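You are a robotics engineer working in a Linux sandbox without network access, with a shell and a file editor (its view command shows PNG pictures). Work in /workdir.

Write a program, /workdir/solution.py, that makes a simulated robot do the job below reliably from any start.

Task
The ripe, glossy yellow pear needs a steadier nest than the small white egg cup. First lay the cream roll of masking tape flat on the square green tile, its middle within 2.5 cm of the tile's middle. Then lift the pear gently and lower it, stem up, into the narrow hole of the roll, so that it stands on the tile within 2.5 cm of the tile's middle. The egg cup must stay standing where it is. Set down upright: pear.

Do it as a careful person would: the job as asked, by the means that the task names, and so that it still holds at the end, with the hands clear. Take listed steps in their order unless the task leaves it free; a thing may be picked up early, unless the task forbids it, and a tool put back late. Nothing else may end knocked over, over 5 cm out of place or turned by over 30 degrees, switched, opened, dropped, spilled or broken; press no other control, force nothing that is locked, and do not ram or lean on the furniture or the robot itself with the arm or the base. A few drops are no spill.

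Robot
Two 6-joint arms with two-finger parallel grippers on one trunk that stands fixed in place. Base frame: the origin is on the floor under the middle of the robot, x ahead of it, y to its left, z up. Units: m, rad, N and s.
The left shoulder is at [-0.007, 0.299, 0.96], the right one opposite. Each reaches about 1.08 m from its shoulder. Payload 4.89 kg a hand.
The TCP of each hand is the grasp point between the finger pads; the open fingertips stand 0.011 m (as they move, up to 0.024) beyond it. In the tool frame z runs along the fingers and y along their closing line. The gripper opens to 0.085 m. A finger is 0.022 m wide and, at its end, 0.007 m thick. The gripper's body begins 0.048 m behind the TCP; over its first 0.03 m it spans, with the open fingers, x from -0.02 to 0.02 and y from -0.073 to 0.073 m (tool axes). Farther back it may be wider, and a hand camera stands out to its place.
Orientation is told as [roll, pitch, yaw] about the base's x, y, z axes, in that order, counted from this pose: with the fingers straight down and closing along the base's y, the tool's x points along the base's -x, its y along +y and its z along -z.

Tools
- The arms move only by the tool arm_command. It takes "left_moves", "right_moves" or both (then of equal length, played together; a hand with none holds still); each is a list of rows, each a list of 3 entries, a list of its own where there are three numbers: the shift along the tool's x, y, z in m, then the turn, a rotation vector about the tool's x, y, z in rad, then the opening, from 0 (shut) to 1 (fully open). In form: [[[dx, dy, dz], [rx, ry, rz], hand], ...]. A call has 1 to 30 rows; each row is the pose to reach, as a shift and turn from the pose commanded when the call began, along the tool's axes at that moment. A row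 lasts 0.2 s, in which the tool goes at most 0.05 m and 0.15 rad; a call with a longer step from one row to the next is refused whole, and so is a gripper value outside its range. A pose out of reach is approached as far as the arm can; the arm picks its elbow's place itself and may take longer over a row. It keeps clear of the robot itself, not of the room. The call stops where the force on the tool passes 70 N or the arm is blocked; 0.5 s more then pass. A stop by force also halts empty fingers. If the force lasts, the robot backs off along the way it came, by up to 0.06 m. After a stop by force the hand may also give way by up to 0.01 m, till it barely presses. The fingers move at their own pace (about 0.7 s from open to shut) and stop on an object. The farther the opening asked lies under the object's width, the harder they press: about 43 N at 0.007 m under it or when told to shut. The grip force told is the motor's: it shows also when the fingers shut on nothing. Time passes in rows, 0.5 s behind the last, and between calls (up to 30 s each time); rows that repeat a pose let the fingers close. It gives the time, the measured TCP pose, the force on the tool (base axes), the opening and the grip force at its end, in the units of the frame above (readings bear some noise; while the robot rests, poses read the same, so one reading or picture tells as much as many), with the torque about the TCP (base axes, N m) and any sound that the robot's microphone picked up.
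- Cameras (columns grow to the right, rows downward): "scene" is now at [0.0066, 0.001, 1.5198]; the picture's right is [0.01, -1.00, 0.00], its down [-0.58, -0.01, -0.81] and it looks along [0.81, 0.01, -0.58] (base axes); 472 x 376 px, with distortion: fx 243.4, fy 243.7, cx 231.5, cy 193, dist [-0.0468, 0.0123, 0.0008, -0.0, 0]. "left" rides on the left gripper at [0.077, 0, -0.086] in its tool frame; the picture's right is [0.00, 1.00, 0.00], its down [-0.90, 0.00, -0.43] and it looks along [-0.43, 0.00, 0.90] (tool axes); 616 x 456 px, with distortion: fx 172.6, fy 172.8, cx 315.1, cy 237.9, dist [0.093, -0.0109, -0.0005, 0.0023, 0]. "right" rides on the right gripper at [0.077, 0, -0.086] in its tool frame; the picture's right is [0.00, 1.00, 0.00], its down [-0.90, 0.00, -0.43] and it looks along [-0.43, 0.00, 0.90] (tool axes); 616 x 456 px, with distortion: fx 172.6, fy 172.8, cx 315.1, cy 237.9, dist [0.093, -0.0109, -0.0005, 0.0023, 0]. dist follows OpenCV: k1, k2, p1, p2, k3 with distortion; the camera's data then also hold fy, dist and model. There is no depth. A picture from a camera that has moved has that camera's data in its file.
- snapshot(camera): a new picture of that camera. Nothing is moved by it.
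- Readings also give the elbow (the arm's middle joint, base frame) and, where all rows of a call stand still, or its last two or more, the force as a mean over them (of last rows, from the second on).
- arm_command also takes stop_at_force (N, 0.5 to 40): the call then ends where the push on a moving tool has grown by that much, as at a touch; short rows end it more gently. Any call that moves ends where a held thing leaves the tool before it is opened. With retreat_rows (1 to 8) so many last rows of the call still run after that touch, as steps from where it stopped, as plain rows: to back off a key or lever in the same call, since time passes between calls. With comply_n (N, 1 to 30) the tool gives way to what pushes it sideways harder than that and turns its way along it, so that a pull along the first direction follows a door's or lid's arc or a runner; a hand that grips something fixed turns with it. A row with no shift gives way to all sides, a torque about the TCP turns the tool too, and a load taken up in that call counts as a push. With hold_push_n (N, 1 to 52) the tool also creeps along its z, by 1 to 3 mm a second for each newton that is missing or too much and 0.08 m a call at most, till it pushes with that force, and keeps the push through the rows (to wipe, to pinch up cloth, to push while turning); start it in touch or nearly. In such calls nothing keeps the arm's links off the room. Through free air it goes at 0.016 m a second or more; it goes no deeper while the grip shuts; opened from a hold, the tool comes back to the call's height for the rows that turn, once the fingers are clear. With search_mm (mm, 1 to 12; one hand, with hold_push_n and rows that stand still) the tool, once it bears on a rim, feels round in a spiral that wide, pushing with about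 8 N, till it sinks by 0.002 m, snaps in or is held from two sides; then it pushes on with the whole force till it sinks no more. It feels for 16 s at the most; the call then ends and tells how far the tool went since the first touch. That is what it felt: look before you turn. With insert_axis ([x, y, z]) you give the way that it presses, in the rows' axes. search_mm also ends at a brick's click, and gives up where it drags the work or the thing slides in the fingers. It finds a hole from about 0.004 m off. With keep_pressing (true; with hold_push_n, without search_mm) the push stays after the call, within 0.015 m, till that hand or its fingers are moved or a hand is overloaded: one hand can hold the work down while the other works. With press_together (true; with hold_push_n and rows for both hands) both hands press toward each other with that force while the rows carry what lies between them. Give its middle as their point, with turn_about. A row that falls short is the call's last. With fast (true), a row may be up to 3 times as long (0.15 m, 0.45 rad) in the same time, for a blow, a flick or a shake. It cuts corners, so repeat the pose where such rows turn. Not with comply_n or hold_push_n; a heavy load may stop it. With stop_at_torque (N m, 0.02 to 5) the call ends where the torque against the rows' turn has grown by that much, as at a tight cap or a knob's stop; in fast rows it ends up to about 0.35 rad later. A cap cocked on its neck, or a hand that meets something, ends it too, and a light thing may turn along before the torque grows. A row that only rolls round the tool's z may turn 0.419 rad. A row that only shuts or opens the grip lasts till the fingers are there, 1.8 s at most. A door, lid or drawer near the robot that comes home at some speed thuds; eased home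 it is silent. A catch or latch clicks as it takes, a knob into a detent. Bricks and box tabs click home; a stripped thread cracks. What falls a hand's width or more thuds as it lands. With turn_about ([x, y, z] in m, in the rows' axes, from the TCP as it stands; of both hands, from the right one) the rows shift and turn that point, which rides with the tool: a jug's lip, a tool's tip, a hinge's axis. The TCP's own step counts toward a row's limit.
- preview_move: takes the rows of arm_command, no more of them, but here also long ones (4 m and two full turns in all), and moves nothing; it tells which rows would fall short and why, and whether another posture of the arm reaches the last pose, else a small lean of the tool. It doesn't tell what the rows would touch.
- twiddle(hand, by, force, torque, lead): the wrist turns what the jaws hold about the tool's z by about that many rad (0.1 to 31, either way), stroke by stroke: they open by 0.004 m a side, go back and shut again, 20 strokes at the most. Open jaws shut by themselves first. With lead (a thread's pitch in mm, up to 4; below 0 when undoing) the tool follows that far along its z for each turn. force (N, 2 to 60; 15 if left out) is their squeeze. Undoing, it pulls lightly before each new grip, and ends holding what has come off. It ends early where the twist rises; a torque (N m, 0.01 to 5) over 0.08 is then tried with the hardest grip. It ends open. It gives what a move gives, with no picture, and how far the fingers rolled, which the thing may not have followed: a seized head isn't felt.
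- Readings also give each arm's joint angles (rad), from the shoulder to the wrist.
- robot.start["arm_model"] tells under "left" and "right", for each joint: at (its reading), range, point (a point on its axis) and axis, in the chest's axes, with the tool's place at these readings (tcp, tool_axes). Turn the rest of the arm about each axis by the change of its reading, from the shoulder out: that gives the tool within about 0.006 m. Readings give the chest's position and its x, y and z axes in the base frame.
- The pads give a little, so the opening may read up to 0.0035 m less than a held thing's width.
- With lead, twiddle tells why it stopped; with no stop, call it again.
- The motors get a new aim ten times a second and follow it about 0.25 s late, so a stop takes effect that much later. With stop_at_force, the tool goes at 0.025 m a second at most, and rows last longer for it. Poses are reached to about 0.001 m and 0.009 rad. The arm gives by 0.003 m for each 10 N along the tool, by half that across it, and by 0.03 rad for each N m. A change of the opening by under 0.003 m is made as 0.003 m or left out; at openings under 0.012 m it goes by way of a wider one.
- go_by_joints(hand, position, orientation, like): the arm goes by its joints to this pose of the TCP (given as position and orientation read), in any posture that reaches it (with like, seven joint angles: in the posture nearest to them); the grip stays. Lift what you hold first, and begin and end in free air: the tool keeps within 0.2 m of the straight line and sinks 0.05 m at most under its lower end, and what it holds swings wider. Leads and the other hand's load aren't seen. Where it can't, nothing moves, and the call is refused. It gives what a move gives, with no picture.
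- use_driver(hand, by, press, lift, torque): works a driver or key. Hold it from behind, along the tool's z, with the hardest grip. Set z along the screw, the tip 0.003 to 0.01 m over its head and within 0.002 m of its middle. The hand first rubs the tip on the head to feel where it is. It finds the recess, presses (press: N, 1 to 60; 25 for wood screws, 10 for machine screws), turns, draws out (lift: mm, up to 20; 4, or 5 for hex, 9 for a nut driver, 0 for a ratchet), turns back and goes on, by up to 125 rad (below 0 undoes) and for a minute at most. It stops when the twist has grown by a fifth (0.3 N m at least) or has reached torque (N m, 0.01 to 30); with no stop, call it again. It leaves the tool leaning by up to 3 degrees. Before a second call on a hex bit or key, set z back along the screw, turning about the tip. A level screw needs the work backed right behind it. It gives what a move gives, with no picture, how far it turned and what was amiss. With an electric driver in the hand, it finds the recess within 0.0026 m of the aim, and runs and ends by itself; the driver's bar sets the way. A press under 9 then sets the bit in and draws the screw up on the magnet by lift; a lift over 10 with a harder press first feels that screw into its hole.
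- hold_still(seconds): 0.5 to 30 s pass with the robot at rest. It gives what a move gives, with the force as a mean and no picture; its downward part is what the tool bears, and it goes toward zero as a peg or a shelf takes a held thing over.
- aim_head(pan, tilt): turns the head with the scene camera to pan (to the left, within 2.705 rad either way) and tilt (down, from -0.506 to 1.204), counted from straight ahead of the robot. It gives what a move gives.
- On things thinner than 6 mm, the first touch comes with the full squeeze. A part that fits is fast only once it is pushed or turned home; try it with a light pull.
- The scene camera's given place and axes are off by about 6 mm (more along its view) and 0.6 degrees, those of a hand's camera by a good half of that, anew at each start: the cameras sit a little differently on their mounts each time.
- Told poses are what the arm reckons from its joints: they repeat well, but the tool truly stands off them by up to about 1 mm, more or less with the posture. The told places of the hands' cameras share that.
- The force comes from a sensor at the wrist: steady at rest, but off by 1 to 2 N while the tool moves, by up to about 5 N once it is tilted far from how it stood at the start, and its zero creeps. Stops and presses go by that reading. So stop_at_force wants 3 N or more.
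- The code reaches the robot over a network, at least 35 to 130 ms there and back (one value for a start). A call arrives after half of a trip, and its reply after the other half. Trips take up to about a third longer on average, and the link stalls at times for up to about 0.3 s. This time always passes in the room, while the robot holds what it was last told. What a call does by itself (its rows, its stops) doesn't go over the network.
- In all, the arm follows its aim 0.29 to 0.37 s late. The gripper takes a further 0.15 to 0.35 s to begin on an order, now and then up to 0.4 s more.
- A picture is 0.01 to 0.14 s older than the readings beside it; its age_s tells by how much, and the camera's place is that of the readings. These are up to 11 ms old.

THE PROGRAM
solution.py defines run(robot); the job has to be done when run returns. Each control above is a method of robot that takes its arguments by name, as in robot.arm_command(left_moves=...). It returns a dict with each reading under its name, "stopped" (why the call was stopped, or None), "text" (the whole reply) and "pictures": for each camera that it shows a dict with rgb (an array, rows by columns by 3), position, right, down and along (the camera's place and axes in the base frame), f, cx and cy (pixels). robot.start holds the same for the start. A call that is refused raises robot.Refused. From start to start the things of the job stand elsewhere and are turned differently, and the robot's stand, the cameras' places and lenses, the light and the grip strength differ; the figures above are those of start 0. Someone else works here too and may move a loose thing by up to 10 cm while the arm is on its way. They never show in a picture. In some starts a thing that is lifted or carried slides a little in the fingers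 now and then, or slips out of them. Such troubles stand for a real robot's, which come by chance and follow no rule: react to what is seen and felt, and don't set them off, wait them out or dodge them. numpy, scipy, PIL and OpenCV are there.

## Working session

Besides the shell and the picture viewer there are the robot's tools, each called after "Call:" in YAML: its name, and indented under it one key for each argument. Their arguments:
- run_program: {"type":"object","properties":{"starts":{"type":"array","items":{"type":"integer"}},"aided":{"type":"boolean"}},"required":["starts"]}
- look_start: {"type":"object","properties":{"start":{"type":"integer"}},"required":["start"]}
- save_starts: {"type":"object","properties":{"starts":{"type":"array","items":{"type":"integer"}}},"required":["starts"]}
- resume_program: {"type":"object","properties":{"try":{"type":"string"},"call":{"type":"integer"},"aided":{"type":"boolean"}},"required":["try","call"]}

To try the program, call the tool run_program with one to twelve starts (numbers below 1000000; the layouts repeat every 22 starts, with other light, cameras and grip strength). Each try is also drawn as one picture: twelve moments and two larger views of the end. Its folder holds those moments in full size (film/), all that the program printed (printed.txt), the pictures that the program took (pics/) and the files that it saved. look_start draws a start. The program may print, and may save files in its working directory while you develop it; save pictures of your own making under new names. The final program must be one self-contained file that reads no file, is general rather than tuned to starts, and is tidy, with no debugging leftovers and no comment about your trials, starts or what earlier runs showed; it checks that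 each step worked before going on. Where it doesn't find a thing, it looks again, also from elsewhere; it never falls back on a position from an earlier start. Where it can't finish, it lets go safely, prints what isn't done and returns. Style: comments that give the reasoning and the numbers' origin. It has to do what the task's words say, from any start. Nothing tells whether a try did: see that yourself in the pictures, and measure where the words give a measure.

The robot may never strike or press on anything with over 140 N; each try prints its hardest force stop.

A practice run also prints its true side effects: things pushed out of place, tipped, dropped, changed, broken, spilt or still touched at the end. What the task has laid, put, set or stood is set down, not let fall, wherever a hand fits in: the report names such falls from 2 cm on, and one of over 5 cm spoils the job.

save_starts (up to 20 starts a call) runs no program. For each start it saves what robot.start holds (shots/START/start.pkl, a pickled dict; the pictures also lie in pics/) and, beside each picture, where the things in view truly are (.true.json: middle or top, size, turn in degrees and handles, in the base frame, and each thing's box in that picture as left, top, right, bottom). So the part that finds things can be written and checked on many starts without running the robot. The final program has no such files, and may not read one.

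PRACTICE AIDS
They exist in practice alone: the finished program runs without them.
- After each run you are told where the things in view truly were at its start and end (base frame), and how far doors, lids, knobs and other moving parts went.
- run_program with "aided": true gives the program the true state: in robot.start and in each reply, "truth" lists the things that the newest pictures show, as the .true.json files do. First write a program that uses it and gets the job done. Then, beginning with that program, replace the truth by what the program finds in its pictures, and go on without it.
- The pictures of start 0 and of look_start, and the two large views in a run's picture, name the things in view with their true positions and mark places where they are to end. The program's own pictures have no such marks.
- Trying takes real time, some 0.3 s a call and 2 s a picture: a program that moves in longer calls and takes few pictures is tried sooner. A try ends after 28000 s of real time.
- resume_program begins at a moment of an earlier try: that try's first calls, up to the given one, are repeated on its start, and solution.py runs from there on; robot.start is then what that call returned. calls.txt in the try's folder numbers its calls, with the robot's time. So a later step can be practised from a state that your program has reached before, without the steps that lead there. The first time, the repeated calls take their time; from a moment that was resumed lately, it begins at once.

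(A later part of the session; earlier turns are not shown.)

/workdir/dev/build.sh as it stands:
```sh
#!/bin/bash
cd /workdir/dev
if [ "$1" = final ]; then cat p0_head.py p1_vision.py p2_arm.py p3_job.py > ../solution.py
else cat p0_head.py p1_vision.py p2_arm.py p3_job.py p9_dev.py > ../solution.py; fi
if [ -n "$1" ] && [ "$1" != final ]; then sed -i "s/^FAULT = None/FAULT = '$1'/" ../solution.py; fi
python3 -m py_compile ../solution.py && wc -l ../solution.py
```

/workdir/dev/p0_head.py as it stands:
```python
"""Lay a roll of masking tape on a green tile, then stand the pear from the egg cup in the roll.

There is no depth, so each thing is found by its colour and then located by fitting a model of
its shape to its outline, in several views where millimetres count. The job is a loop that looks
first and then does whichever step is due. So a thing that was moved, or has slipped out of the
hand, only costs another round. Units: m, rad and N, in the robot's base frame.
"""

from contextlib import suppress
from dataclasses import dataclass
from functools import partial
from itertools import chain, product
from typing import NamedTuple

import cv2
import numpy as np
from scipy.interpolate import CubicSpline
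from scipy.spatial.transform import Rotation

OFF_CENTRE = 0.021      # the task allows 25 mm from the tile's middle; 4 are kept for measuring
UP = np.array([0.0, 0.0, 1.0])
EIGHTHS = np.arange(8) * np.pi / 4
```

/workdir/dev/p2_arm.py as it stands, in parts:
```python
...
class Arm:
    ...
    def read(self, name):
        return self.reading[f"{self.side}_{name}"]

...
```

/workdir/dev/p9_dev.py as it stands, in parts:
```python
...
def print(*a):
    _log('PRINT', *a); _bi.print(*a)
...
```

View /workdir/dev/a.png

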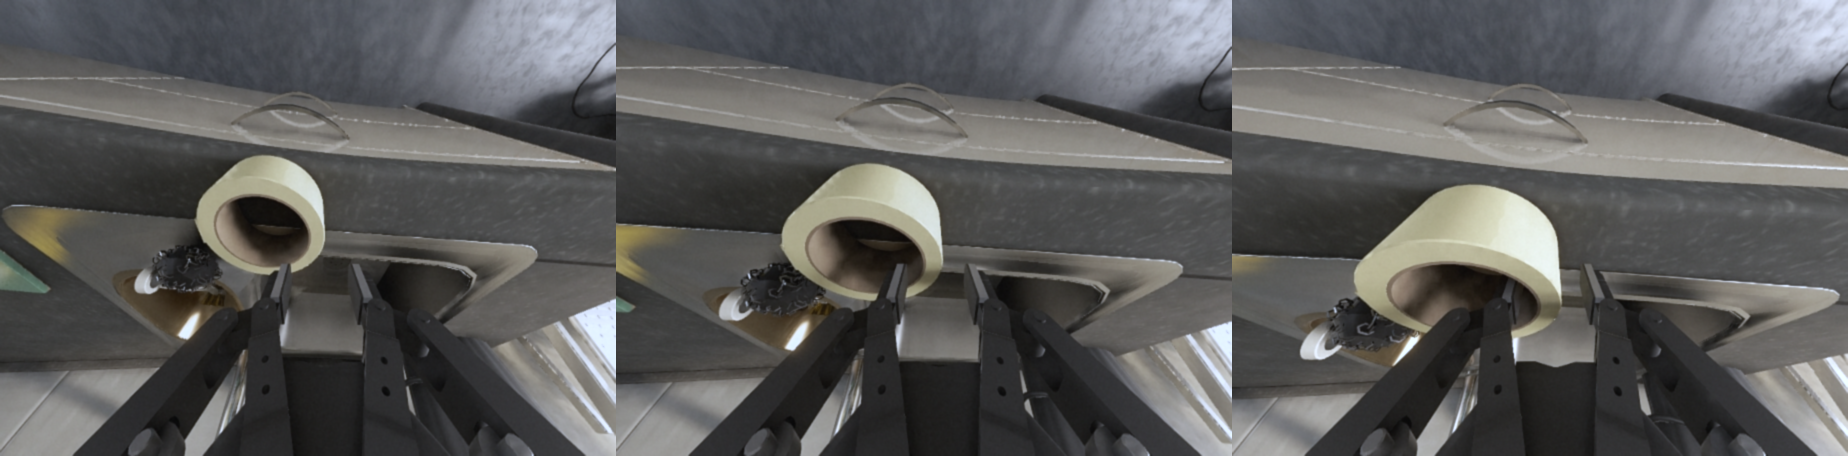

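Call:
run_program:
  starts: [124,125,126,127,128,129,130,131,132,133,134,135]
  aided: false

```text
start 124: the program ran to its end; ended at 146 s after 75 calls; force stops 0; side effects: pear was let fall 2 cm into its place; picture: runs/037_start124/film.png
truly, at the start (base frame, m): masking tape roll middle [0.596, 0.275, 0.947], turned 0.0 degrees; wall tile middle [0.669, -0.199, 0.924], turned 66.0 degrees; pear middle [0.668, -0.31, 1.028], turned -72.0 degrees; egg cup middle [0.669, -0.315, 0.951], turned -73.0 degrees; steel scourer middle [0.684, 0.17, 0.942]
truly, at the end (base frame, m): masking tape roll middle [0.667, -0.199, 0.953], turned -11.0 degrees; wall tile middle [0.669, -0.199, 0.924], turned 66.0 degrees; pear middle [0.669, -0.198, 0.977], turned -81.0 degrees; egg cup middle [0.67, -0.314, 0.951], turned -72.0 degrees
truly, parts that move: tap spout turns from -45 (shut) to 50 (open) degrees: 0 at the start, 0 to 0 on the way, 0 at the end; tap lever turns from 0 (shut) to 28 (open) degrees: -0 at the start, -0 to -0 on the way, -0 at the end; upper sink drawer slides from 0 (shut) to 380 (open) mm: 0 at the start, 0 to 0 on the way, 0 at the end
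Done: the pear stands in the roll on the tile.

start 125: the program ran to its end; ended at 147 s after 74 calls; force stops 0; side effects: none; picture: runs/037_start125/film.png
truly, at the start (base frame, m): masking tape roll middle [0.596, 0.275, 0.947], turned 0.0 degrees; wall tile middle [0.609, -0.211, 0.924], turned 64.0 degrees; pear middle [0.751, -0.366, 1.028], turned -35.0 degrees; egg cup middle [0.755, -0.369, 0.951], turned -36.0 degrees; steel scourer middle [0.684, 0.17, 0.942]
truly, at the end (base frame, m): masking tape roll middle [0.609, -0.209, 0.953], turned -62.0 degrees; wall tile middle [0.609, -0.211, 0.924], turned 64.0 degrees; pear middle [0.61, -0.208, 0.977], turned -26.0 degrees; egg cup middle [0.755, -0.369, 0.951], turned -36.0 degrees
truly, parts that move: tap spout turns from -45 (shut) to 50 (open) degrees: 0 at the start, 0 to 0 on the way, 0 at the end; tap lever turns from 0 (shut) to 28 (open) degrees: -0 at the start, -0 to -0 on the way, -0 at the end; upper sink drawer slides from 0 (shut) to 380 (open) mm: 0 at the start, 0 to 0 on the way, 0 at the end
Done: the pear stands in the roll on the tile.

start 126: the program ran to its end; ended at 151 s after 75 calls; force stops 0; side effects: pear was let fall 2 cm into its place; picture: runs/037_start126/film.png
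truly, at the start (base frame, m): masking tape roll middle [0.696, 0.325, 0.947], turned 0.0 degrees; wall tile middle [0.827, -0.112, 0.924], turned -111.0 degrees; pear middle [0.751, -0.407, 1.028], turned 152.0 degrees; egg cup middle [0.747, -0.404, 0.951], turned 151.0 degrees
truly, at the end (base frame, m): masking tape roll middle [0.825, -0.111, 0.953], turned 22.0 degrees; wall tile middle [0.827, -0.112, 0.924], turned -111.0 degrees; pear middle [0.827, -0.112, 0.977], turned 174.0 degrees; egg cup middle [0.748, -0.403, 0.951], turned 151.0 degrees
truly, parts that move: tap spout turns from -45 (shut) to 50 (open) degrees: 0 at the start, 0 to 0 on the way, 0 at the end; tap lever turns from 0 (shut) to 28 (open) degrees: -0 at the start, -0 to -0 on the way, -0 at the end; upper sink drawer slides from 0 (shut) to 380 (open) mm: 0 at the start, 0 to 0 on the way, 0 at the end
Done: the pear stands in the roll on the tile.

start 127: the program ran to its end; ended at 153 s after 75 calls; force stops 0; side effects: none; picture: runs/037_start127/film.png
truly, at the start (base frame, m): masking tape roll middle [0.646, 0.275, 0.947], turned 0.0 degrees; wall tile middle [0.72, -0.088, 0.924], turned 98.0 degrees; pear middle [0.934, -0.308, 1.028], turned -120.0 degrees; egg cup middle [0.931, -0.313, 0.951], turned -121.0 degrees
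truly, at the end (base frame, m): masking tape roll middle [0.718, -0.086, 0.953], turned -24.0 degrees; wall tile middle [0.72, -0.088, 0.924], turned 98.0 degrees; pear middle [0.717, -0.085, 0.977], turned -99.0 degrees; egg cup middle [0.932, -0.312, 0.951], turned -121.0 degrees
truly, parts that move: tap spout turns from -45 (shut) to 50 (open) degrees: 0 at the start, 0 to 0 on the way, 0 at the end; tap lever turns from 0 (shut) to 28 (open) degrees: -0 at the start, -0 to -0 on the way, -0 at the end; upper sink drawer slides from 0 (shut) to 380 (open) mm: 0 at the start, 0 to 0 on the way, 0 at the end
Done: the pear stands in the roll on the tile.

start 128: the program ran to its end; ended at 155 s after 74 calls; force stops 0; side effects: pear was let fall 2 cm into its place; picture: runs/037_start128/film.png
truly, at the start (base frame, m): masking tape roll middle [0.596, 0.325, 0.947], turned 0.0 degrees; wall tile middle [0.71, -0.09, 0.924], turned 28.0 degrees; pear middle [1.028, -0.356, 1.028], turned -166.0 degrees; egg cup middle [1.023, -0.357, 0.951], turned -167.0 degrees; steel scourer middle [0.684, 0.22, 0.942]
truly, at the end (base frame, m): masking tape roll middle [0.709, -0.087, 0.953], turned -35.0 degrees; wall tile middle [0.71, -0.09, 0.924], turned 28.0 degrees; pear middle [0.709, -0.086, 0.977], turned -142.0 degrees; egg cup middle [1.023, -0.357, 0.951], turned -167.0 degrees
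truly, parts that move: tap spout turns from -45 (shut) to 50 (open) degrees: 0 at the start, 0 to 0 on the way, 0 at the end; tap lever turns from 0 (shut) to 28 (open) degrees: -0 at the start, -0 to -0 on the way, -0 at the end; upper sink drawer slides from 0 (shut) to 380 (open) mm: 0 at the start, 0 to 0 on the way, 0 at the end; kettle lid turns from 0 (shut) to 82 (open) degrees: -0 at the start, -0 to -0 on the way, -0 at the end
Done: the pear stands in the roll on the tile.

start 129: the program ran to its end; ended at 155 s after 74 calls; force stops 0; side effects: pear was let fall 2 cm into its place; picture: runs/037_start129/film.png
truly, at the start (base frame, m): masking tape roll middle [0.696, 0.275, 0.947], turned 0.0 degrees; wall tile middle [0.725, -0.109, 0.924], turned -120.0 degrees; pear middle [0.759, -0.396, 1.026], turned 81.0 degrees; egg cup middle [0.76, -0.387, 0.951], turned 84.0 degrees
truly, at the end (base frame, m): masking tape roll middle [0.724, -0.109, 0.953], turned -11.0 degrees; wall tile middle [0.725, -0.109, 0.924], turned -120.0 degrees; pear middle [0.724, -0.111, 0.977], turned 161.0 degrees; egg cup middle [0.76, -0.388, 0.951], turned 85.0 degrees
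truly, parts that move: tap spout turns from -45 (shut) to 50 (open) degrees: 0 at the start, 0 to 0 on the way, 0 at the end; tap lever turns from 0 (shut) to 28 (open) degrees: -0 at the start, -0 to -0 on the way, -0 at the end; upper sink drawer slides from 0 (shut) to 380 (open) mm: 0 at the start, 0 to 0 on the way, 0 at the end
Done: the pear stands in the roll on the tile.

start 130: the program ran to its end; ended at 153 s after 75 calls; force stops 0; side effects: none; picture: runs/037_start130/film.png
truly, at the start (base frame, m): masking tape roll middle [0.696, 0.275, 0.947], turned 0.0 degrees; wall tile middle [0.752, -0.055, 0.924], turned 92.0 degrees; pear middle [1.037, -0.429, 1.028], turned 49.0 degrees; egg cup middle [1.04, -0.425, 0.951], turned 48.0 degrees
truly, at the end (base frame, m): masking tape roll middle [0.75, -0.057, 0.953], turned -22.0 degrees; wall tile middle [0.752, -0.055, 0.924], turned 92.0 degrees; pear middle [0.751, -0.057, 0.977], turned 78.0 degrees; egg cup middle [1.04, -0.426, 0.951], turned 48.0 degrees
truly, parts that move: tap spout turns from -45 (shut) to 50 (open) degrees: 0 at the start, 0 to 0 on the way, 0 at the end; tap lever turns from 0 (shut) to 28 (open) degrees: -0 at the start, -0 to -0 on the way, -0 at the end; upper sink drawer slides from 0 (shut) to 380 (open) mm: 0 at the start, 0 to 0 on the way, 0 at the end; kettle lid turns from 0 (shut) to 82 (open) degrees: -0 at the start, -0 to -0 on the way, -0 at the end
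Done: the pear stands in the roll on the tile.

start 131: the program ran to its end; ended at 144 s after 75 calls; force stops 0; side effects: pear was let fall 2 cm into its place; picture: runs/037_start131/film.png
truly, at the start (base frame, m): masking tape roll middle [0.696, 0.275, 0.947], turned 0.0 degrees; wall tile middle [0.742, -0.044, 0.926], turned 104.0 degrees; pear middle [0.878, -0.227, 1.028], turned 136.0 degrees; egg cup middle [0.874, -0.223, 0.951], turned 136.0 degrees
truly, at the end (base frame, m): masking tape roll middle [0.744, -0.045, 0.955], turned -25.0 degrees; wall tile middle [0.742, -0.044, 0.926], turned 104.0 degrees; pear middle [0.744, -0.047, 0.978], turned 149.0 degrees; egg cup middle [0.875, -0.224, 0.951], turned 135.0 degrees
truly, parts that move: tap spout turns from -45 (shut) to 50 (open) degrees: 0 at the start, 0 to 0 on the way, 0 at the end; tap lever turns from 0 (shut) to 28 (open) degrees: -0 at the start, -0 to -0 on the way, -0 at the end; upper sink drawer slides from 0 (shut) to 380 (open) mm: 0 at the start, 0 to 0 on the way, 0 at the end
Done: the pear stands in the roll on the tile.

start 132: the program ran to its end; ended at 151 s after 74 calls; force stops 0; side effects: none; picture: runs/037_start132/film.png
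truly, at the start (base frame, m): masking tape roll middle [0.696, 0.225, 0.947], turned 0.0 degrees; wall tile middle [0.698, -0.194, 0.924], turned 167.0 degrees; pear middle [0.816, -0.199, 1.028], turned -46.0 degrees; egg cup middle [0.82, -0.203, 0.951], turned -47.0 degrees
truly, at the end (base frame, m): masking tape roll middle [0.695, -0.194, 0.953], turned 5.0 degrees; wall tile middle [0.698, -0.194, 0.924], turned 167.0 degrees; pear middle [0.692, -0.195, 0.977], turned -48.0 degrees; egg cup middle [0.82, -0.202, 0.951], turned -46.0 degrees
truly, parts that move: tap spout turns from -45 (shut) to 50 (open) degrees: 0 at the start, 0 to 0 on the way, 0 at the end; tap lever turns from 0 (shut) to 28 (open) degrees: -0 at the start, -0 to -0 on the way, -0 at the end; upper sink drawer slides from 0 (shut) to 380 (open) mm: 0 at the start, 0 to 0 on the way, 0 at the end
Done: the pear stands in the roll on the tile.

start 133: the program ran to its end; ended at 140 s after 74 calls; force stops 0; side effects: none; picture: runs/037_start133/film.png
truly, at the start (base frame, m): masking tape roll middle [0.646, 0.225, 0.947], turned 0.0 degrees; wall tile middle [0.812, -0.168, 0.924], turned 111.0 degrees; pear middle [1.028, -0.194, 1.028], turned 11.0 degrees; egg cup middle [1.033, -0.193, 0.951], turned 11.0 degrees; steel scourer middle [0.734, 0.12, 0.942]
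truly, at the end (base frame, m): masking tape roll middle [0.812, -0.168, 0.953], turned -23.0 degrees; wall tile middle [0.812, -0.168, 0.924], turned 111.0 degrees; pear middle [0.813, -0.169, 0.977], turned 18.0 degrees; egg cup middle [1.033, -0.192, 0.951], turned 11.0 degrees
truly, parts that move: tap spout turns from -45 (shut) to 50 (open) degrees: 0 at the start, 0 to 0 on the way, 0 at the end; upper sink drawer slides from 0 (shut) to 380 (open) mm: 0 at the start, 0 to 0 on the way, 0 at the end; tap lever turns from 0 (shut) to 28 (open) degrees: -0 at the start, -0 to -0 on the way, -0 at the end
Done: the pear stands in the roll on the tile.

start 134: the program ran to its end; ended at 152 s after 76 calls; force stops 0; side effects: none; picture: runs/037_start134/film.png
truly, at the start (base frame, m): masking tape roll middle [0.596, 0.275, 0.947], turned 0.0 degrees; wall tile middle [0.808, -0.102, 0.924], turned 22.0 degrees; pear middle [0.699, -0.354, 1.028], turned 54.0 degrees; egg cup middle [0.702, -0.35, 0.951], turned 53.0 degrees; steel scourer middle [0.684, 0.17, 0.942]
truly, at the end (base frame, m): masking tape roll middle [0.806, -0.102, 0.953], turned 5.0 degrees; wall tile middle [0.808, -0.102, 0.924], turned 22.0 degrees; pear middle [0.806, -0.102, 0.977], turned 74.0 degrees; egg cup middle [0.702, -0.35, 0.951], turned 54.0 degrees
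truly, parts that move: tap spout turns from -45 (shut) to 50 (open) degrees: 0 at the start, 0 to 0 on the way, 0 at the end; tap lever turns from 0 (shut) to 28 (open) degrees: -0 at the start, -0 to -0 on the way, -0 at the end; upper sink drawer slides from 0 (shut) to 380 (open) mm: 0 at the start, 0 to 0 on the way, 0 at the end
Done: the pear stands in the roll on the tile.

start 135: the program ran to its end; ended at 156 s after 74 calls; force stops 0; side effects: none; picture: runs/037_start135/film.png
truly, at the start (base frame, m): masking tape roll middle [0.646, 0.325, 0.947], turned 0.0 degrees; wall tile middle [0.673, -0.03, 0.924], turned 54.0 degrees; pear middle [0.945, -0.27, 1.028], turned 58.0 degrees; egg cup middle [0.948, -0.266, 0.951], turned 57.0 degrees; steel scourer middle [0.734, 0.22, 0.942]
truly, at the end (base frame, m): masking tape roll middle [0.672, -0.03, 0.953], turned -27.0 degrees; wall tile middle [0.673, -0.03, 0.924], turned 54.0 degrees; pear middle [0.672, -0.031, 0.977], turned 85.0 degrees; egg cup middle [0.948, -0.266, 0.951], turned 58.0 degrees
truly, parts that move: tap spout turns from -45 (shut) to 50 (open) degrees: 0 at the start, 0 to 0 on the way, 0 at the end; tap lever turns from 0 (shut) to 28 (open) degrees: -0 at the start, -0 to -0 on the way, -0 at the end; upper sink drawer slides from 0 (shut) to 380 (open) mm: 0 at the start, 0 to 0 on the way, 0 at the end
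Done: the pear stands in the roll on the tile.
```

```bash
cd /workdir/dev; cat > t37.py <<'E'
import glob,re
named={79,88,89,95,114,118,119,121,122,124,126,128,129,131,76,81,82,83,86}
rows=[]
for d in sorted(glob.glob('/workdir/runs/03[4567]_start*')):
    s=int(d.split('start')[-1]); L=open(d+'/log.txt').read().split('\n')
    i=[k for k,l in enumerate(L) if 'feel<set_down<deliver<nest' in l]
    if not i: continue
    i=i[-1]; wf=lambda l:l[l.index(' w ')+3:].split()[:2]
    z=re.findall(r'\[([^\]]*)\]',L[i])[0].split(',')[2]
    seq=[wf(L[i])]
    for l in L[i+1:]:
        if 'grip<release' in l: seq.append(wf(l))
        else: break
    tk=[l for l in L if 'feel<take<nest' in l][-1]; zt=re.findall(r'\[([^\]]*)\]',tk)[0].split(',')[2]
    rows.append((s in named,s,round((float(z)-float(zt)+0.051)*1000),' '.join(f'{float(w)*1000:.1f}/{float(f):.0f}' for w,f in seq)))
for r in sorted(rows): print('N' if r[0] else '-',*r[1:])
E
python3 t37.py
```

```text
- 77 22 61.9/20 63.3/11 62.6/0
- 78 22 62.3/18 62.6/13 64.1/8 62.6/0
- 80 23 62.0/14 62.4/9 63.3/0
- 84 23 60.5/14 60.0/0
- 85 23 61.4/22 62.9/13 63.6/0
- 87 25 62.4/17 63.1/10 62.9/0
- 90 21 60.5/14 60.5/1
- 91 21 60.4/17 61.2/12 62.4/6 63.2/0
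- 92 21 60.7/16 61.1/11 62.4/7 63.4/0
- 93 22 60.0/19 60.5/11 60.0/1
- 94 21 61.2/16 62.4/9 63.2/0
- 96 23 61.9/22 63.3/12 62.6/0
- 97 22 61.9/17 63.4/10 63.7/0
- 98 21 60.0/22 60.0/0
- 112 22 61.7/16 62.9/8 62.9/0
- 113 22 61.7/22 62.9/10 63.6/0
- 115 23 61.1/18 61.4/11 59.6/0
- 116 22 61.6/15 62.8/8 63.2/1
- 117 23 61.2/19 62.1/14 58.8/0
- 120 21 60.5/20 60.0/0
- 123 22 60.3/19 61.2/13 62.4/7 63.3/0
- 125 22 59.7/16 59.7/0
- 127 22 59.1/11 59.1/11 62.9/0
- 130 22 60.9/20 60.3/0
- 132 22 61.6/20 60.1/0
- 133 22 61.5/21 62.9/10 63.5/0
- 134 20 60.8/25 61.6/15 62.8/8 62.8/0
- 135 22 60.8/14 60.5/0
N 76 21 60.3/16 60.1/0
N 79 22 61.2/18 62.0/12 62.8/8 63.6/0
N 81 23 61.2/19 62.3/12 63.6/0
N 82 22 61.5/23 62.8/13 63.2/0
N 83 23 60.8/21 60.5/0
N 86 22 61.2/17 62.5/9 63.5/0
N 88 23 60.8/25 59.7/0
N 89 24 62.5/20 63.6/12 63.6/0
N 95 22 61.4/16 62.7/9 63.7/0
N 114 23 62.0/23 63.3/13 63.3/0
N 118 24 61.5/20 62.4/13 63.2/9 63.2/0
N 119 24 61.9/18 63.7/10 63.3/0
N 121 23 62.4/16 63.3/10 63.3/0
N 122 23 62.4/20 63.1/13 62.8/0
N 124 22 61.6/16 62.4/8 63.6/0
N 126 23 62.9/16 63.6/10 63.1/0
N 128 22 60.5/18 60.1/0
N 129 24 60.8/25 59.6/0
N 131 24 61.5/22 62.9/13 63.2/1
```

```bash
cd /workdir/dev; ./build.sh final; cd ..; grep -n -i "start [0-9]\|trial\|debug\|pickle\|open(\|truth\|FAULT\|TODO\|earlier run" solution.py; awk 'length>105' solution.py | wc -l; python3 -m pyflakes solution.py 2>&1 | head; cat dev/p1_vision.py
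```

```text
1287 ../solution.py
475:    return min(options, key=lambda option: option[0], default=NO_WAY)
0
python3.13: No module named pyflakes


def unit(v):
    return v / np.linalg.norm(v, axis=-1, keepdims=True)


def turn(rotvec):
    return Rotation.from_rotvec(rotvec).as_matrix()


def tipping(axis):
    """The shortest rotation that takes the vertical onto `axis`."""
    return Rotation.align_vectors([axis], [UP])[0].as_matrix()


def apart(a, b):
    """Distance of two points in plan view."""
    return float(np.hypot(*(a - b)[:2]))


class Pose(NamedTuple):
    """A place and its axes (columns) in the base frame."""
    at: np.ndarray
    axes: np.ndarray

    def point(self, local):
        return self.at + np.asarray(local) @ self.axes.T

    def __matmul__(self, local):
        return Pose(self.point(local.at), self.axes @ local.axes)

    def inverse(self):
        return Pose(-self.at @ self.axes, self.axes.T)

    def shifted(self, by):
        return Pose(self.at + by, self.axes)

    def nudged(self, step):
        """Shifted along the base's axes and turned about its own."""
        return Pose(self.at + step[:3], self.axes @ turn(step[3:]))

    @property
    def tilt(self):
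        return float(np.arccos(np.clip(self.axes[2, 2], -1, 1)))


# ---------------------------------------------------------------- pictures

class View:
    """One picture with its camera. `mount` is the camera's seating error (shift and
    rotation vector in its own axes), shared by all its views and refined in place."""

    def __init__(self, picture, mount):
        self.mount = mount
        self.told = Pose(np.array(picture["position"], float),
                         np.array([picture[k] for k in ("right", "down", "along")], float).T)
        self.focal = np.array([picture["f"], picture.get("fy", picture["f"])], float)
        self.centre = np.array([picture["cx"], picture["cy"]], float)
        self.dist = np.array(picture.get("dist", np.zeros(5)), float)
        # The darker half of any picture here is grey (worktop, floor, gripper), so it gives
        # the colour cast. The offset of 8 counts keeps grain in dark parts from looking coloured.
        rgb = cv2.GaussianBlur(picture["rgb"].astype(np.float32), (0, 0), 0.7) + 8
        self.level = float(np.median(rgb[..., 1]))
        grey = rgb[rgb[..., 1] <= self.level]
        self.rgb = (rgb / np.median(grey / grey[:, 1:2], axis=0)).astype(np.float32)

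    def camera(self, mount=None):
        mount = self.mount if mount is None else mount
        return self.told @ Pose(mount[:3], turn(mount[3:]))

    def pixels(self, points, mount=None):
        """Where points of the base frame show; NaN for those outside the lens's field."""
        camera = self.camera(mount)
        seen = (points - camera.at) @ camera.axes
        x, y = (seen[:, :2] / np.maximum(seen[:, 2:], 1e-3)).T
        k1, k2, p1, p2, k3 = self.dist
        r2 = x * x + y * y
        radial = np.where(r2 < 4.5, 1 + r2 * (k1 + r2 * (k2 + r2 * k3)), np.nan)
        bent = np.c_[x * radial + 2 * p1 * x * y + p2 * (r2 + 2 * x * x),
                     y * radial + 2 * p2 * x * y + p1 * (r2 + 2 * y * y)]
        return bent * self.focal + self.centre

    def rays(self, pixels):
        flat = ((pixels - self.centre) / self.focal).reshape(-1, 1, 2)
        flat = cv2.undistortPoints(flat, np.eye(3), self.dist).reshape(-1, 2)
        return unit(np.c_[flat, np.ones(len(flat))] @ self.camera().axes.T)

    def at_height(self, rays, height):
        """Where these rays meet a level plane; far off if they never do."""
        eye = self.camera().at
        length = (height - eye[2]) / rays[..., 2:]
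        return eye + rays * np.where(length > 0, length, 10.0)

    def sample(self, pixels):
        pixels = pixels.astype(np.float32)
        return cv2.remap(self.rgb, pixels[..., 0], pixels[..., 1], cv2.INTER_CUBIC,
                         borderMode=cv2.BORDER_REPLICATE)


def hues(rgb):
    """Red and blue against green, as log ratios: these don't change with the brightness."""
    log = np.log(np.maximum(rgb, 1))
    return log[..., 0] - log[..., 1], log[..., 2] - log[..., 1]


# Each thing is a rigid model about its own middle. `outline(eye)` gives the points of its
# outline as seen from `eye`, with the direction of the edge and the outward direction there.
# `guesses` gives likely poses for a patch of its colour.
# `contrast` weighs red, green and blue into a value that falls by at least `step` (as a share
# of the picture's level) across that outline. `rise` is the height of its middle above the
# worktop, `span` its size in plan or side view, and `wobble` the tilt (rad) to reckon with.
# `least_support` is the share of its outline that shows even when it is partly hidden, and
# `view_lean` the hand's lean that shows it best.
# Sizes and hues are measured on the things themselves, in close pictures.

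class Roll:
    name = "roll"
    radius, hole, height = 0.0522, 0.0390, 0.050
    rise, span, wobble = 0.025, 0.11, 0.04
    least_support, view_lean = 0.55, 0.0
    contrast, step = (1.0, 0.0, 0.0), 0.25

    @staticmethod
    def coloured(rgb, level, slack=0.0):
        red, blue = hues(rgb)
        cream = (blue < -0.11 + 3 * slack) & (rgb[..., 1] > (1.2 - 4 * slack) * level)
        glaring = rgb[..., 1] > 205
        return (cream | glaring) & (blue > -0.42) & (abs(red - 0.01) < 0.075 + slack / 2)

    @classmethod
    def outline(cls, eye):
        angle = np.linspace(0, 2 * np.pi, 72, endpoint=False)
        out = np.c_[np.cos(angle), np.sin(angle), 0 * angle]
        along, top = np.cross(UP, out), UP * cls.height / 2
        # Where the wall faces the camera its lower rim bounds the roll, elsewhere its upper.
        rim = out * cls.radius + np.where((out @ eye > cls.radius)[:, None], -top, top)
        parts = [(rim, along, out), ((out * cls.hole + top)[::2], along[::2], -out[::2])]
        away = np.hypot(*eye[:2])
        if away > 1.5 * cls.radius:
            for sign in (-1, 1):
                a = np.arctan2(eye[1], eye[0]) + sign * np.arccos(cls.radius / away)
                side = np.tile([np.cos(a), np.sin(a), 0.0], (6, 1))
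                line = side * cls.radius + np.linspace(-0.8, 0.8, 6)[:, None] * top
                parts.append((line, np.tile(UP, (6, 1)), side))
        return [np.vstack(part) for part in zip(*parts)]

    @classmethod
    def guesses(cls, view, border, height):
        points = view.at_height(border, height)
        middle = cv2.minEnclosingCircle(points[:, :2].astype(np.float32))[0]
        return [Pose(np.array([*middle, height]), np.eye(3))]


class Tile:
    name = "tile"
    side, height = 0.100, 0.008
    rise, span, wobble = 0.004, 0.12, 0.02
    least_support, view_lean = 0.17, 0.6
    contrast, step = (-1.0, 1.0, 0.0), 0.08

    @staticmethod
    def coloured(rgb, level, slack=0.0):
        red, blue = hues(rgb)
        return (red < -0.13 + slack) & (abs(blue + 0.22) < 0.18 + slack) & (rgb[..., 1] > 0.6 * level)

    @classmethod
    def outline(cls, eye):
        out = np.repeat([[1.0, 0, 0], [0, 1, 0], [-1, 0, 0], [0, -1, 0]], 20, axis=0)
        along, top = np.cross(UP, out), UP * cls.height / 2
        points = (out + along * np.tile(np.linspace(-0.9, 0.9, 20), 4)[:, None]) * cls.side / 2
        return points + np.where((out @ eye > cls.side / 2)[:, None], -top, top), along, out

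    @classmethod
    def guesses(cls, view, border, height):
        """One corner may be all that shows, so try squares that share a corner with the patch."""
        points, poses = view.at_height(border, height), []
        for yaw in np.arange(0, np.pi / 2, 0.08):
            axes = turn(UP * yaw)
            low, high = np.percentile(points @ axes, [1, 99], axis=0)
            poses += [Pose(axes @ [x, y, height], axes)
                      for x in (low[0] + cls.side / 2, high[0] - cls.side / 2)
                      for y in (low[1] + cls.side / 2, high[1] - cls.side / 2)]
        return likeliest(view, cls, poses, 3)


def lathe(profile):
    """Surface points and normals of the solid that a (radius, height) profile sweeps out."""
    profile = np.array(profile)
    arc = np.r_[0, np.cumsum(np.linalg.norm(np.diff(profile, axis=0), axis=1))]
    curve, steps = CubicSpline(arc, profile), np.linspace(0, arc[-1], 90)
    angle = np.linspace(0, 2 * np.pi, 120, endpoint=False)

    def sweep(r, h):
        return np.c_[np.outer(r, np.cos(angle)).ravel(), np.outer(r, np.sin(angle)).ravel(),
                     np.repeat(h, len(angle))]

    dr, dh = unit(curve(steps, 1)).T
    return sweep(*curve(steps).T), sweep(dh, -dr)


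class Pear:
    name = "pear"
    height, radius, belly = 0.097, 0.034, -0.017      # the belly is widest below the middle
    lying = 1.93                                      # its tilt when it rests on belly and neck
    rise, span, wobble = 0.108, 0.085, 0.25           # it stands that high in the egg cup
    least_support, view_lean = 0.6, 0.8
    contrast, step = (0.65, 0.65, -1.0), 0.2
    points, normals = lathe([
        (0.0080, -0.0495), (0.0200, -0.0478), (0.0278, -0.0399), (0.0323, -0.0301),
        (0.0339, -0.0210), (0.0334, -0.0107), (0.0305, 0.0), (0.0257, 0.0100), (0.0206, 0.0200),
        (0.0170, 0.0300), (0.0136, 0.0400), (0.0105, 0.0460), (0.0050, 0.0485)])

    @staticmethod
    def coloured(rgb, level, slack=0.0):
        red, blue = hues(rgb)
        # The glossy skin pales where it mirrors the window, so the brighter, the less yellow.
        limit = np.interp(rgb[..., 1], (140, 235), (-0.45, -0.2))
        bright = rgb[..., 1] > (0.8 - 7 * slack) * level
        yellow = (blue < limit + 2.5 * slack) & (abs(red - 0.06) < 0.13 + slack) & bright
        # Pure glare passes at an edge only: in a patch it would join the pear to the white cup.
        return yellow | ((rgb[..., 1] > 225) & (slack > 0))

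    @classmethod
    def outline(cls, eye):
        rays = unit(cls.points - eye)
        grazed = np.flatnonzero(abs((rays * cls.normals).sum(1)) < 0.04)
        grazed = grazed[::max(1, len(grazed) // 100)]
        return cls.points[grazed], np.cross(rays[grazed], cls.normals[grazed]), cls.normals[grazed]

    @classmethod
    def guesses(cls, view, border, height):
        """The widest circle within the patch is the belly, and its size tells its distance.
        The tip lies on the ray farthest from it, either nearer to the camera or farther off."""
        eye, middle = view.camera().at, unit(border.mean(0))
        inner = unit(np.vstack([middle + share * (border - middle) for share in (0.05, 0.2, 0.35)]))
        angles = np.arccos(np.clip(inner @ border.T, -1, 1))
        best = angles.min(1).argmax()
        belly = eye + inner[best] * cls.radius / np.sin(max(angles[best].min(), 1e-3))
        tip, length = border[angles[best].argmax()], cls.height / 2 - cls.belly
        foot = eye + tip * ((belly - eye) @ tip) - belly
        along = np.sqrt(max(length ** 2 - foot @ foot, 0))
        axes = [UP, unit(foot + tip * along), unit(foot - tip * along)]
        level = view.at_height(inner[best], height + cls.belly) - UP * cls.belly
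        # Glare may hide half of the patch, so upright poses round about are tried as well.
        steps = np.linspace(-0.8, 0.8, 7) * cls.radius
        around = [Pose(level + (x, y, 0), np.eye(3)) for x, y in product(steps, steps)]
        return likeliest(view, cls, around, 2) + [Pose(belly - a * cls.belly, tipping(a)) for a in axes]


class Neck(Pear):
    """What shows of the pear once it stands in the roll."""
    points, normals = (part[Pear.points[:, 2] > 0.008] for part in (Pear.points, Pear.normals))


class Edges(NamedTuple):
    """Outline points of a model, the edges found for them, and how many were looked for."""
    local: np.ndarray
    normal: np.ndarray
    found: np.ndarray
    sought: int


def find_edges(view, thing, pose, reach):
    """Search across the predicted outline, `reach` pixels to either side, for the real one."""
    local, along, out = thing.outline(pose.inverse().point(view.camera().at))
    pixels = view.pixels(pose.point(local))
    tangent = view.pixels(pose.point(local + 1e-4 * along)) - pixels
    outward = view.pixels(pose.point(local + 1e-4 * out)) - pixels
    normal = tangent[:, ::-1] * (1, -1) / (np.linalg.norm(tangent, axis=1, keepdims=True) + 1e-12)
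    normal *= np.sign((normal * outward).sum(1, keepdims=True))
    inside = (pixels > 3) & (pixels < np.array(view.rgb.shape[1::-1]) - 4) & np.isfinite(normal)
    sought, inside = len(local), inside.all(1)
    local, normal, pixels = local[inside], normal[inside], pixels[inside]
    if not len(local):
        return Edges(local, normal, pixels, sought)

    # Samples lie half a pixel apart. The fall is taken over 2 px, and the thing's own colour
    # is asked for 2 px inside it, with some slack as colours bleed across an edge.
    offsets = np.arange(-2 * round(reach) - 4, 2 * round(reach) + 5) / 2
    colours = view.sample(pixels[:, None] + offsets[:, None] * normal[:, None])
    value = colours @ thing.contrast / view.level
    fall = value[:, :-4] - value[:, 4:]
    before, here, after = fall[:, 1:-3], fall[:, 2:-2], fall[:, 3:-1]
    offsets = offsets[4:-4]
    fits = (here >= before) & (here > after) & (here > thing.step / 2)
    fits &= thing.coloured(colours[:, :-8], view.level, slack=0.045)
    merit = np.where(fits, np.sqrt(abs(here)) / (1 + (offsets / reach) ** 2), 0)
    rows = np.flatnonzero(merit.max(1) > 0)
    best = merit[rows].argmax(1)
    before, here, after = before[rows, best], here[rows, best], after[rows, best]
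    shift = offsets[best] + 0.25 * (after - before) / (2 * here - before - after)
    return Edges(local[rows], normal[rows], pixels[rows] + shift[:, None] * normal[rows], sought)


def misfit(view, edges, pose, mount=None):
    """How many pixels each edge lies outside the model's outline."""
    gap = ((edges.found - view.pixels(pose.point(edges.local), mount)) * edges.normal).sum(1)
    return np.nan_to_num(gap, nan=50.0)


def support(view, thing, pose, within=None):
    """The share of the outline that the picture bears out, to 1.5 px or 2 % of the thing's size."""
    within = within or max(1.5, 0.02 * size_in(view, thing, pose))
    edges = find_edges(view, thing, pose, within + 1.5)
    good = abs(misfit(view, edges, pose)) < within
    if thing is Tile:
        # A straight side leaves the tile free to slide along it: both directions must show.
        lengthwise = abs(edges.local[:, 0]) > abs(edges.local[:, 1])
        return 2 * min(np.sum(good & lengthwise), np.sum(good & ~lengthwise)) / edges.sought
    return np.sum(good) / max(edges.sought, 1)


def likeliest(view, thing, poses, count):
    """Those of these rough poses whose outlines come nearest to edges in the picture."""
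    within = max(3.0, 0.05 * size_in(view, thing, poses[0]))
    return sorted(poses, key=lambda pose: -support(view, thing, pose, within))[:count]


def size_in(view, thing, pose):
    """The thing's size in the picture, in pixels."""
    return view.focal[0] * thing.span / np.linalg.norm(pose.at - view.camera().at)


class Sighting(NamedTuple):
    """A thing, a guess of its pose, the doubt in that guess (sideways, height, tilt), its views."""
    thing: type
    guess: Pose
    doubt: tuple
    views: list

    @property
    def spread(self):
        # Only the tile looks different when it is spun about its own axis.
        sideways, height, tilt = self.doubt
        return [sideways, sideways, height, tilt, tilt, 1.0 if self.thing is Tile else 1e-6]


# A hand camera's seating is off by some 3 mm and 0.35 degrees (robot's data).
MOUNT_DOUBT = np.array([0.003, 0.003, 0.004, 0.006, 0.006, 0.006])


def fit(sightings, reaches=(12, 6, 3, 2), mount=None):
    """Fit the models to their outlines in all views and return the poses. With `mount`, the
    seating of the one camera that took these views is fitted along with them, in place."""
    count = 6 * len(sightings)
    spread = np.concatenate([s.spread for s in sightings] + [MOUNT_DOUBT] * (mount is not None))
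    x = np.r_[np.zeros(count), [] if mount is None else mount]

    def poses(x):
        return [s.guess.nudged(x[6 * i:6 * i + 6]) for i, s in enumerate(sightings)]

    for reach in reaches:
        found = [(i, view, find_edges(view, s.thing, pose, reach))
                 for i, (s, pose) in enumerate(zip(sightings, poses(x))) for view in s.views]

        def gaps(x):
            now, seating = poses(x), None if mount is None else x[count:]
            return np.concatenate([misfit(view, edges, now[i], seating) for i, view, edges in found])

        for _ in range(3):
            gap = gaps(x)
            slope = np.array([(gaps(x + 1e-3 * step) - gap) / 1e-3 for step in np.diag(spread)]).T
            # Cauchy weights let hidden or foreign edges drop out. Neighbouring points share
            # their errors, so each counts as good to 1.5 px only.
            weight = 1 / (1 + (gap / (0.35 * reach)) ** 2) / 1.5 ** 2
            x = x - spread * np.linalg.solve(slope.T * weight @ slope + np.eye(len(x)),
                                             slope.T @ (weight * gap) + x / spread)
        if mount is not None:
            mount[:] = x[count:]
    return poses(x)


def track(view, thing, guess, slack):
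    """The thing's pose in one view, from a guess, and the support for it."""
    size = size_in(view, thing, guess)
    reaches = [np.clip(size * share, 2, 30) for share in (0.2, 0.15, 0.1, 0.06, 0.04, 0.025)]
    pose = fit([Sighting(thing, guess, slack, [view])], reaches)[0]
    return pose, support(view, thing, pose)


def agreed(thing, guesses, doubt, views):
    """The pose that all these views bear out best, and its support in each."""
    poses = [fit([Sighting(thing, guess, doubt, views)], (14, 10, 6, 4, 3))[0] for guess in guesses]
    return max(((pose, [support(view, thing, pose) for view in views]) for pose in poses),
               key=lambda result: sum(result[1]))


def patches(view, thing, height):
    """The borders, as rays, of patches of the thing's colour, those nearest its size first."""
    mask = thing.coloured(view.rgb, view.level).astype(np.uint8)
    mask = cv2.morphologyEx(mask, cv2.MORPH_OPEN, np.ones((3, 3), np.uint8))
    found = []
    for contour in cv2.findContours(mask, cv2.RETR_EXTERNAL, cv2.CHAIN_APPROX_NONE)[0]:
        if cv2.contourArea(cv2.convexHull(contour)) < 25:
            continue
        border = view.rays(contour[::len(contour) // 150 + 1, 0].astype(float))
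        at = view.at_height(unit(border.mean(0)), height)
        across = np.arccos(np.clip(border @ border.T, -1, 1).min())
        ratio = across * np.linalg.norm(at - view.camera().at) / thing.span
        if 0.2 < ratio < 3 and 0.3 < at[0] and np.hypot(*at[:2]) < 1.5:
            found.append((abs(np.log(ratio)), border))
    return [border for _, border in sorted(found, key=lambda patch: patch[0])[:6]]


def detect(view, thing, height, height_doubt, near=None):
    """The thing's pose in one view, or None. With `near` it is sought within 16 cm of that pose
    (a loose thing may be moved by 10 cm), and may be largely hidden; else it must show well."""
    def plausible(pose, margin):
        return (abs(pose.at[2] - height) < 2 * height_doubt + margin
                and (near is None or apart(pose.at, near.at) < 0.145 + margin))

    others = (guess for border in patches(view, thing, height)
              for guess in thing.guesses(view, border, height))
    best, needed = None, 0.6 if near is None else thing.least_support
    for guess in chain([] if near is None else [near], others):
        if plausible(guess, 0.05):
            pose, share = track(view, thing, guess, (0.03, height_doubt, thing.wobble))
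            if share >= needed and plausible(pose, 0.015):
                # A later guess has to be clearly better, as the earlier ones are the likelier.
                best, needed = pose, share + 0.05
                if share > 0.8:
                    break
    return best
```

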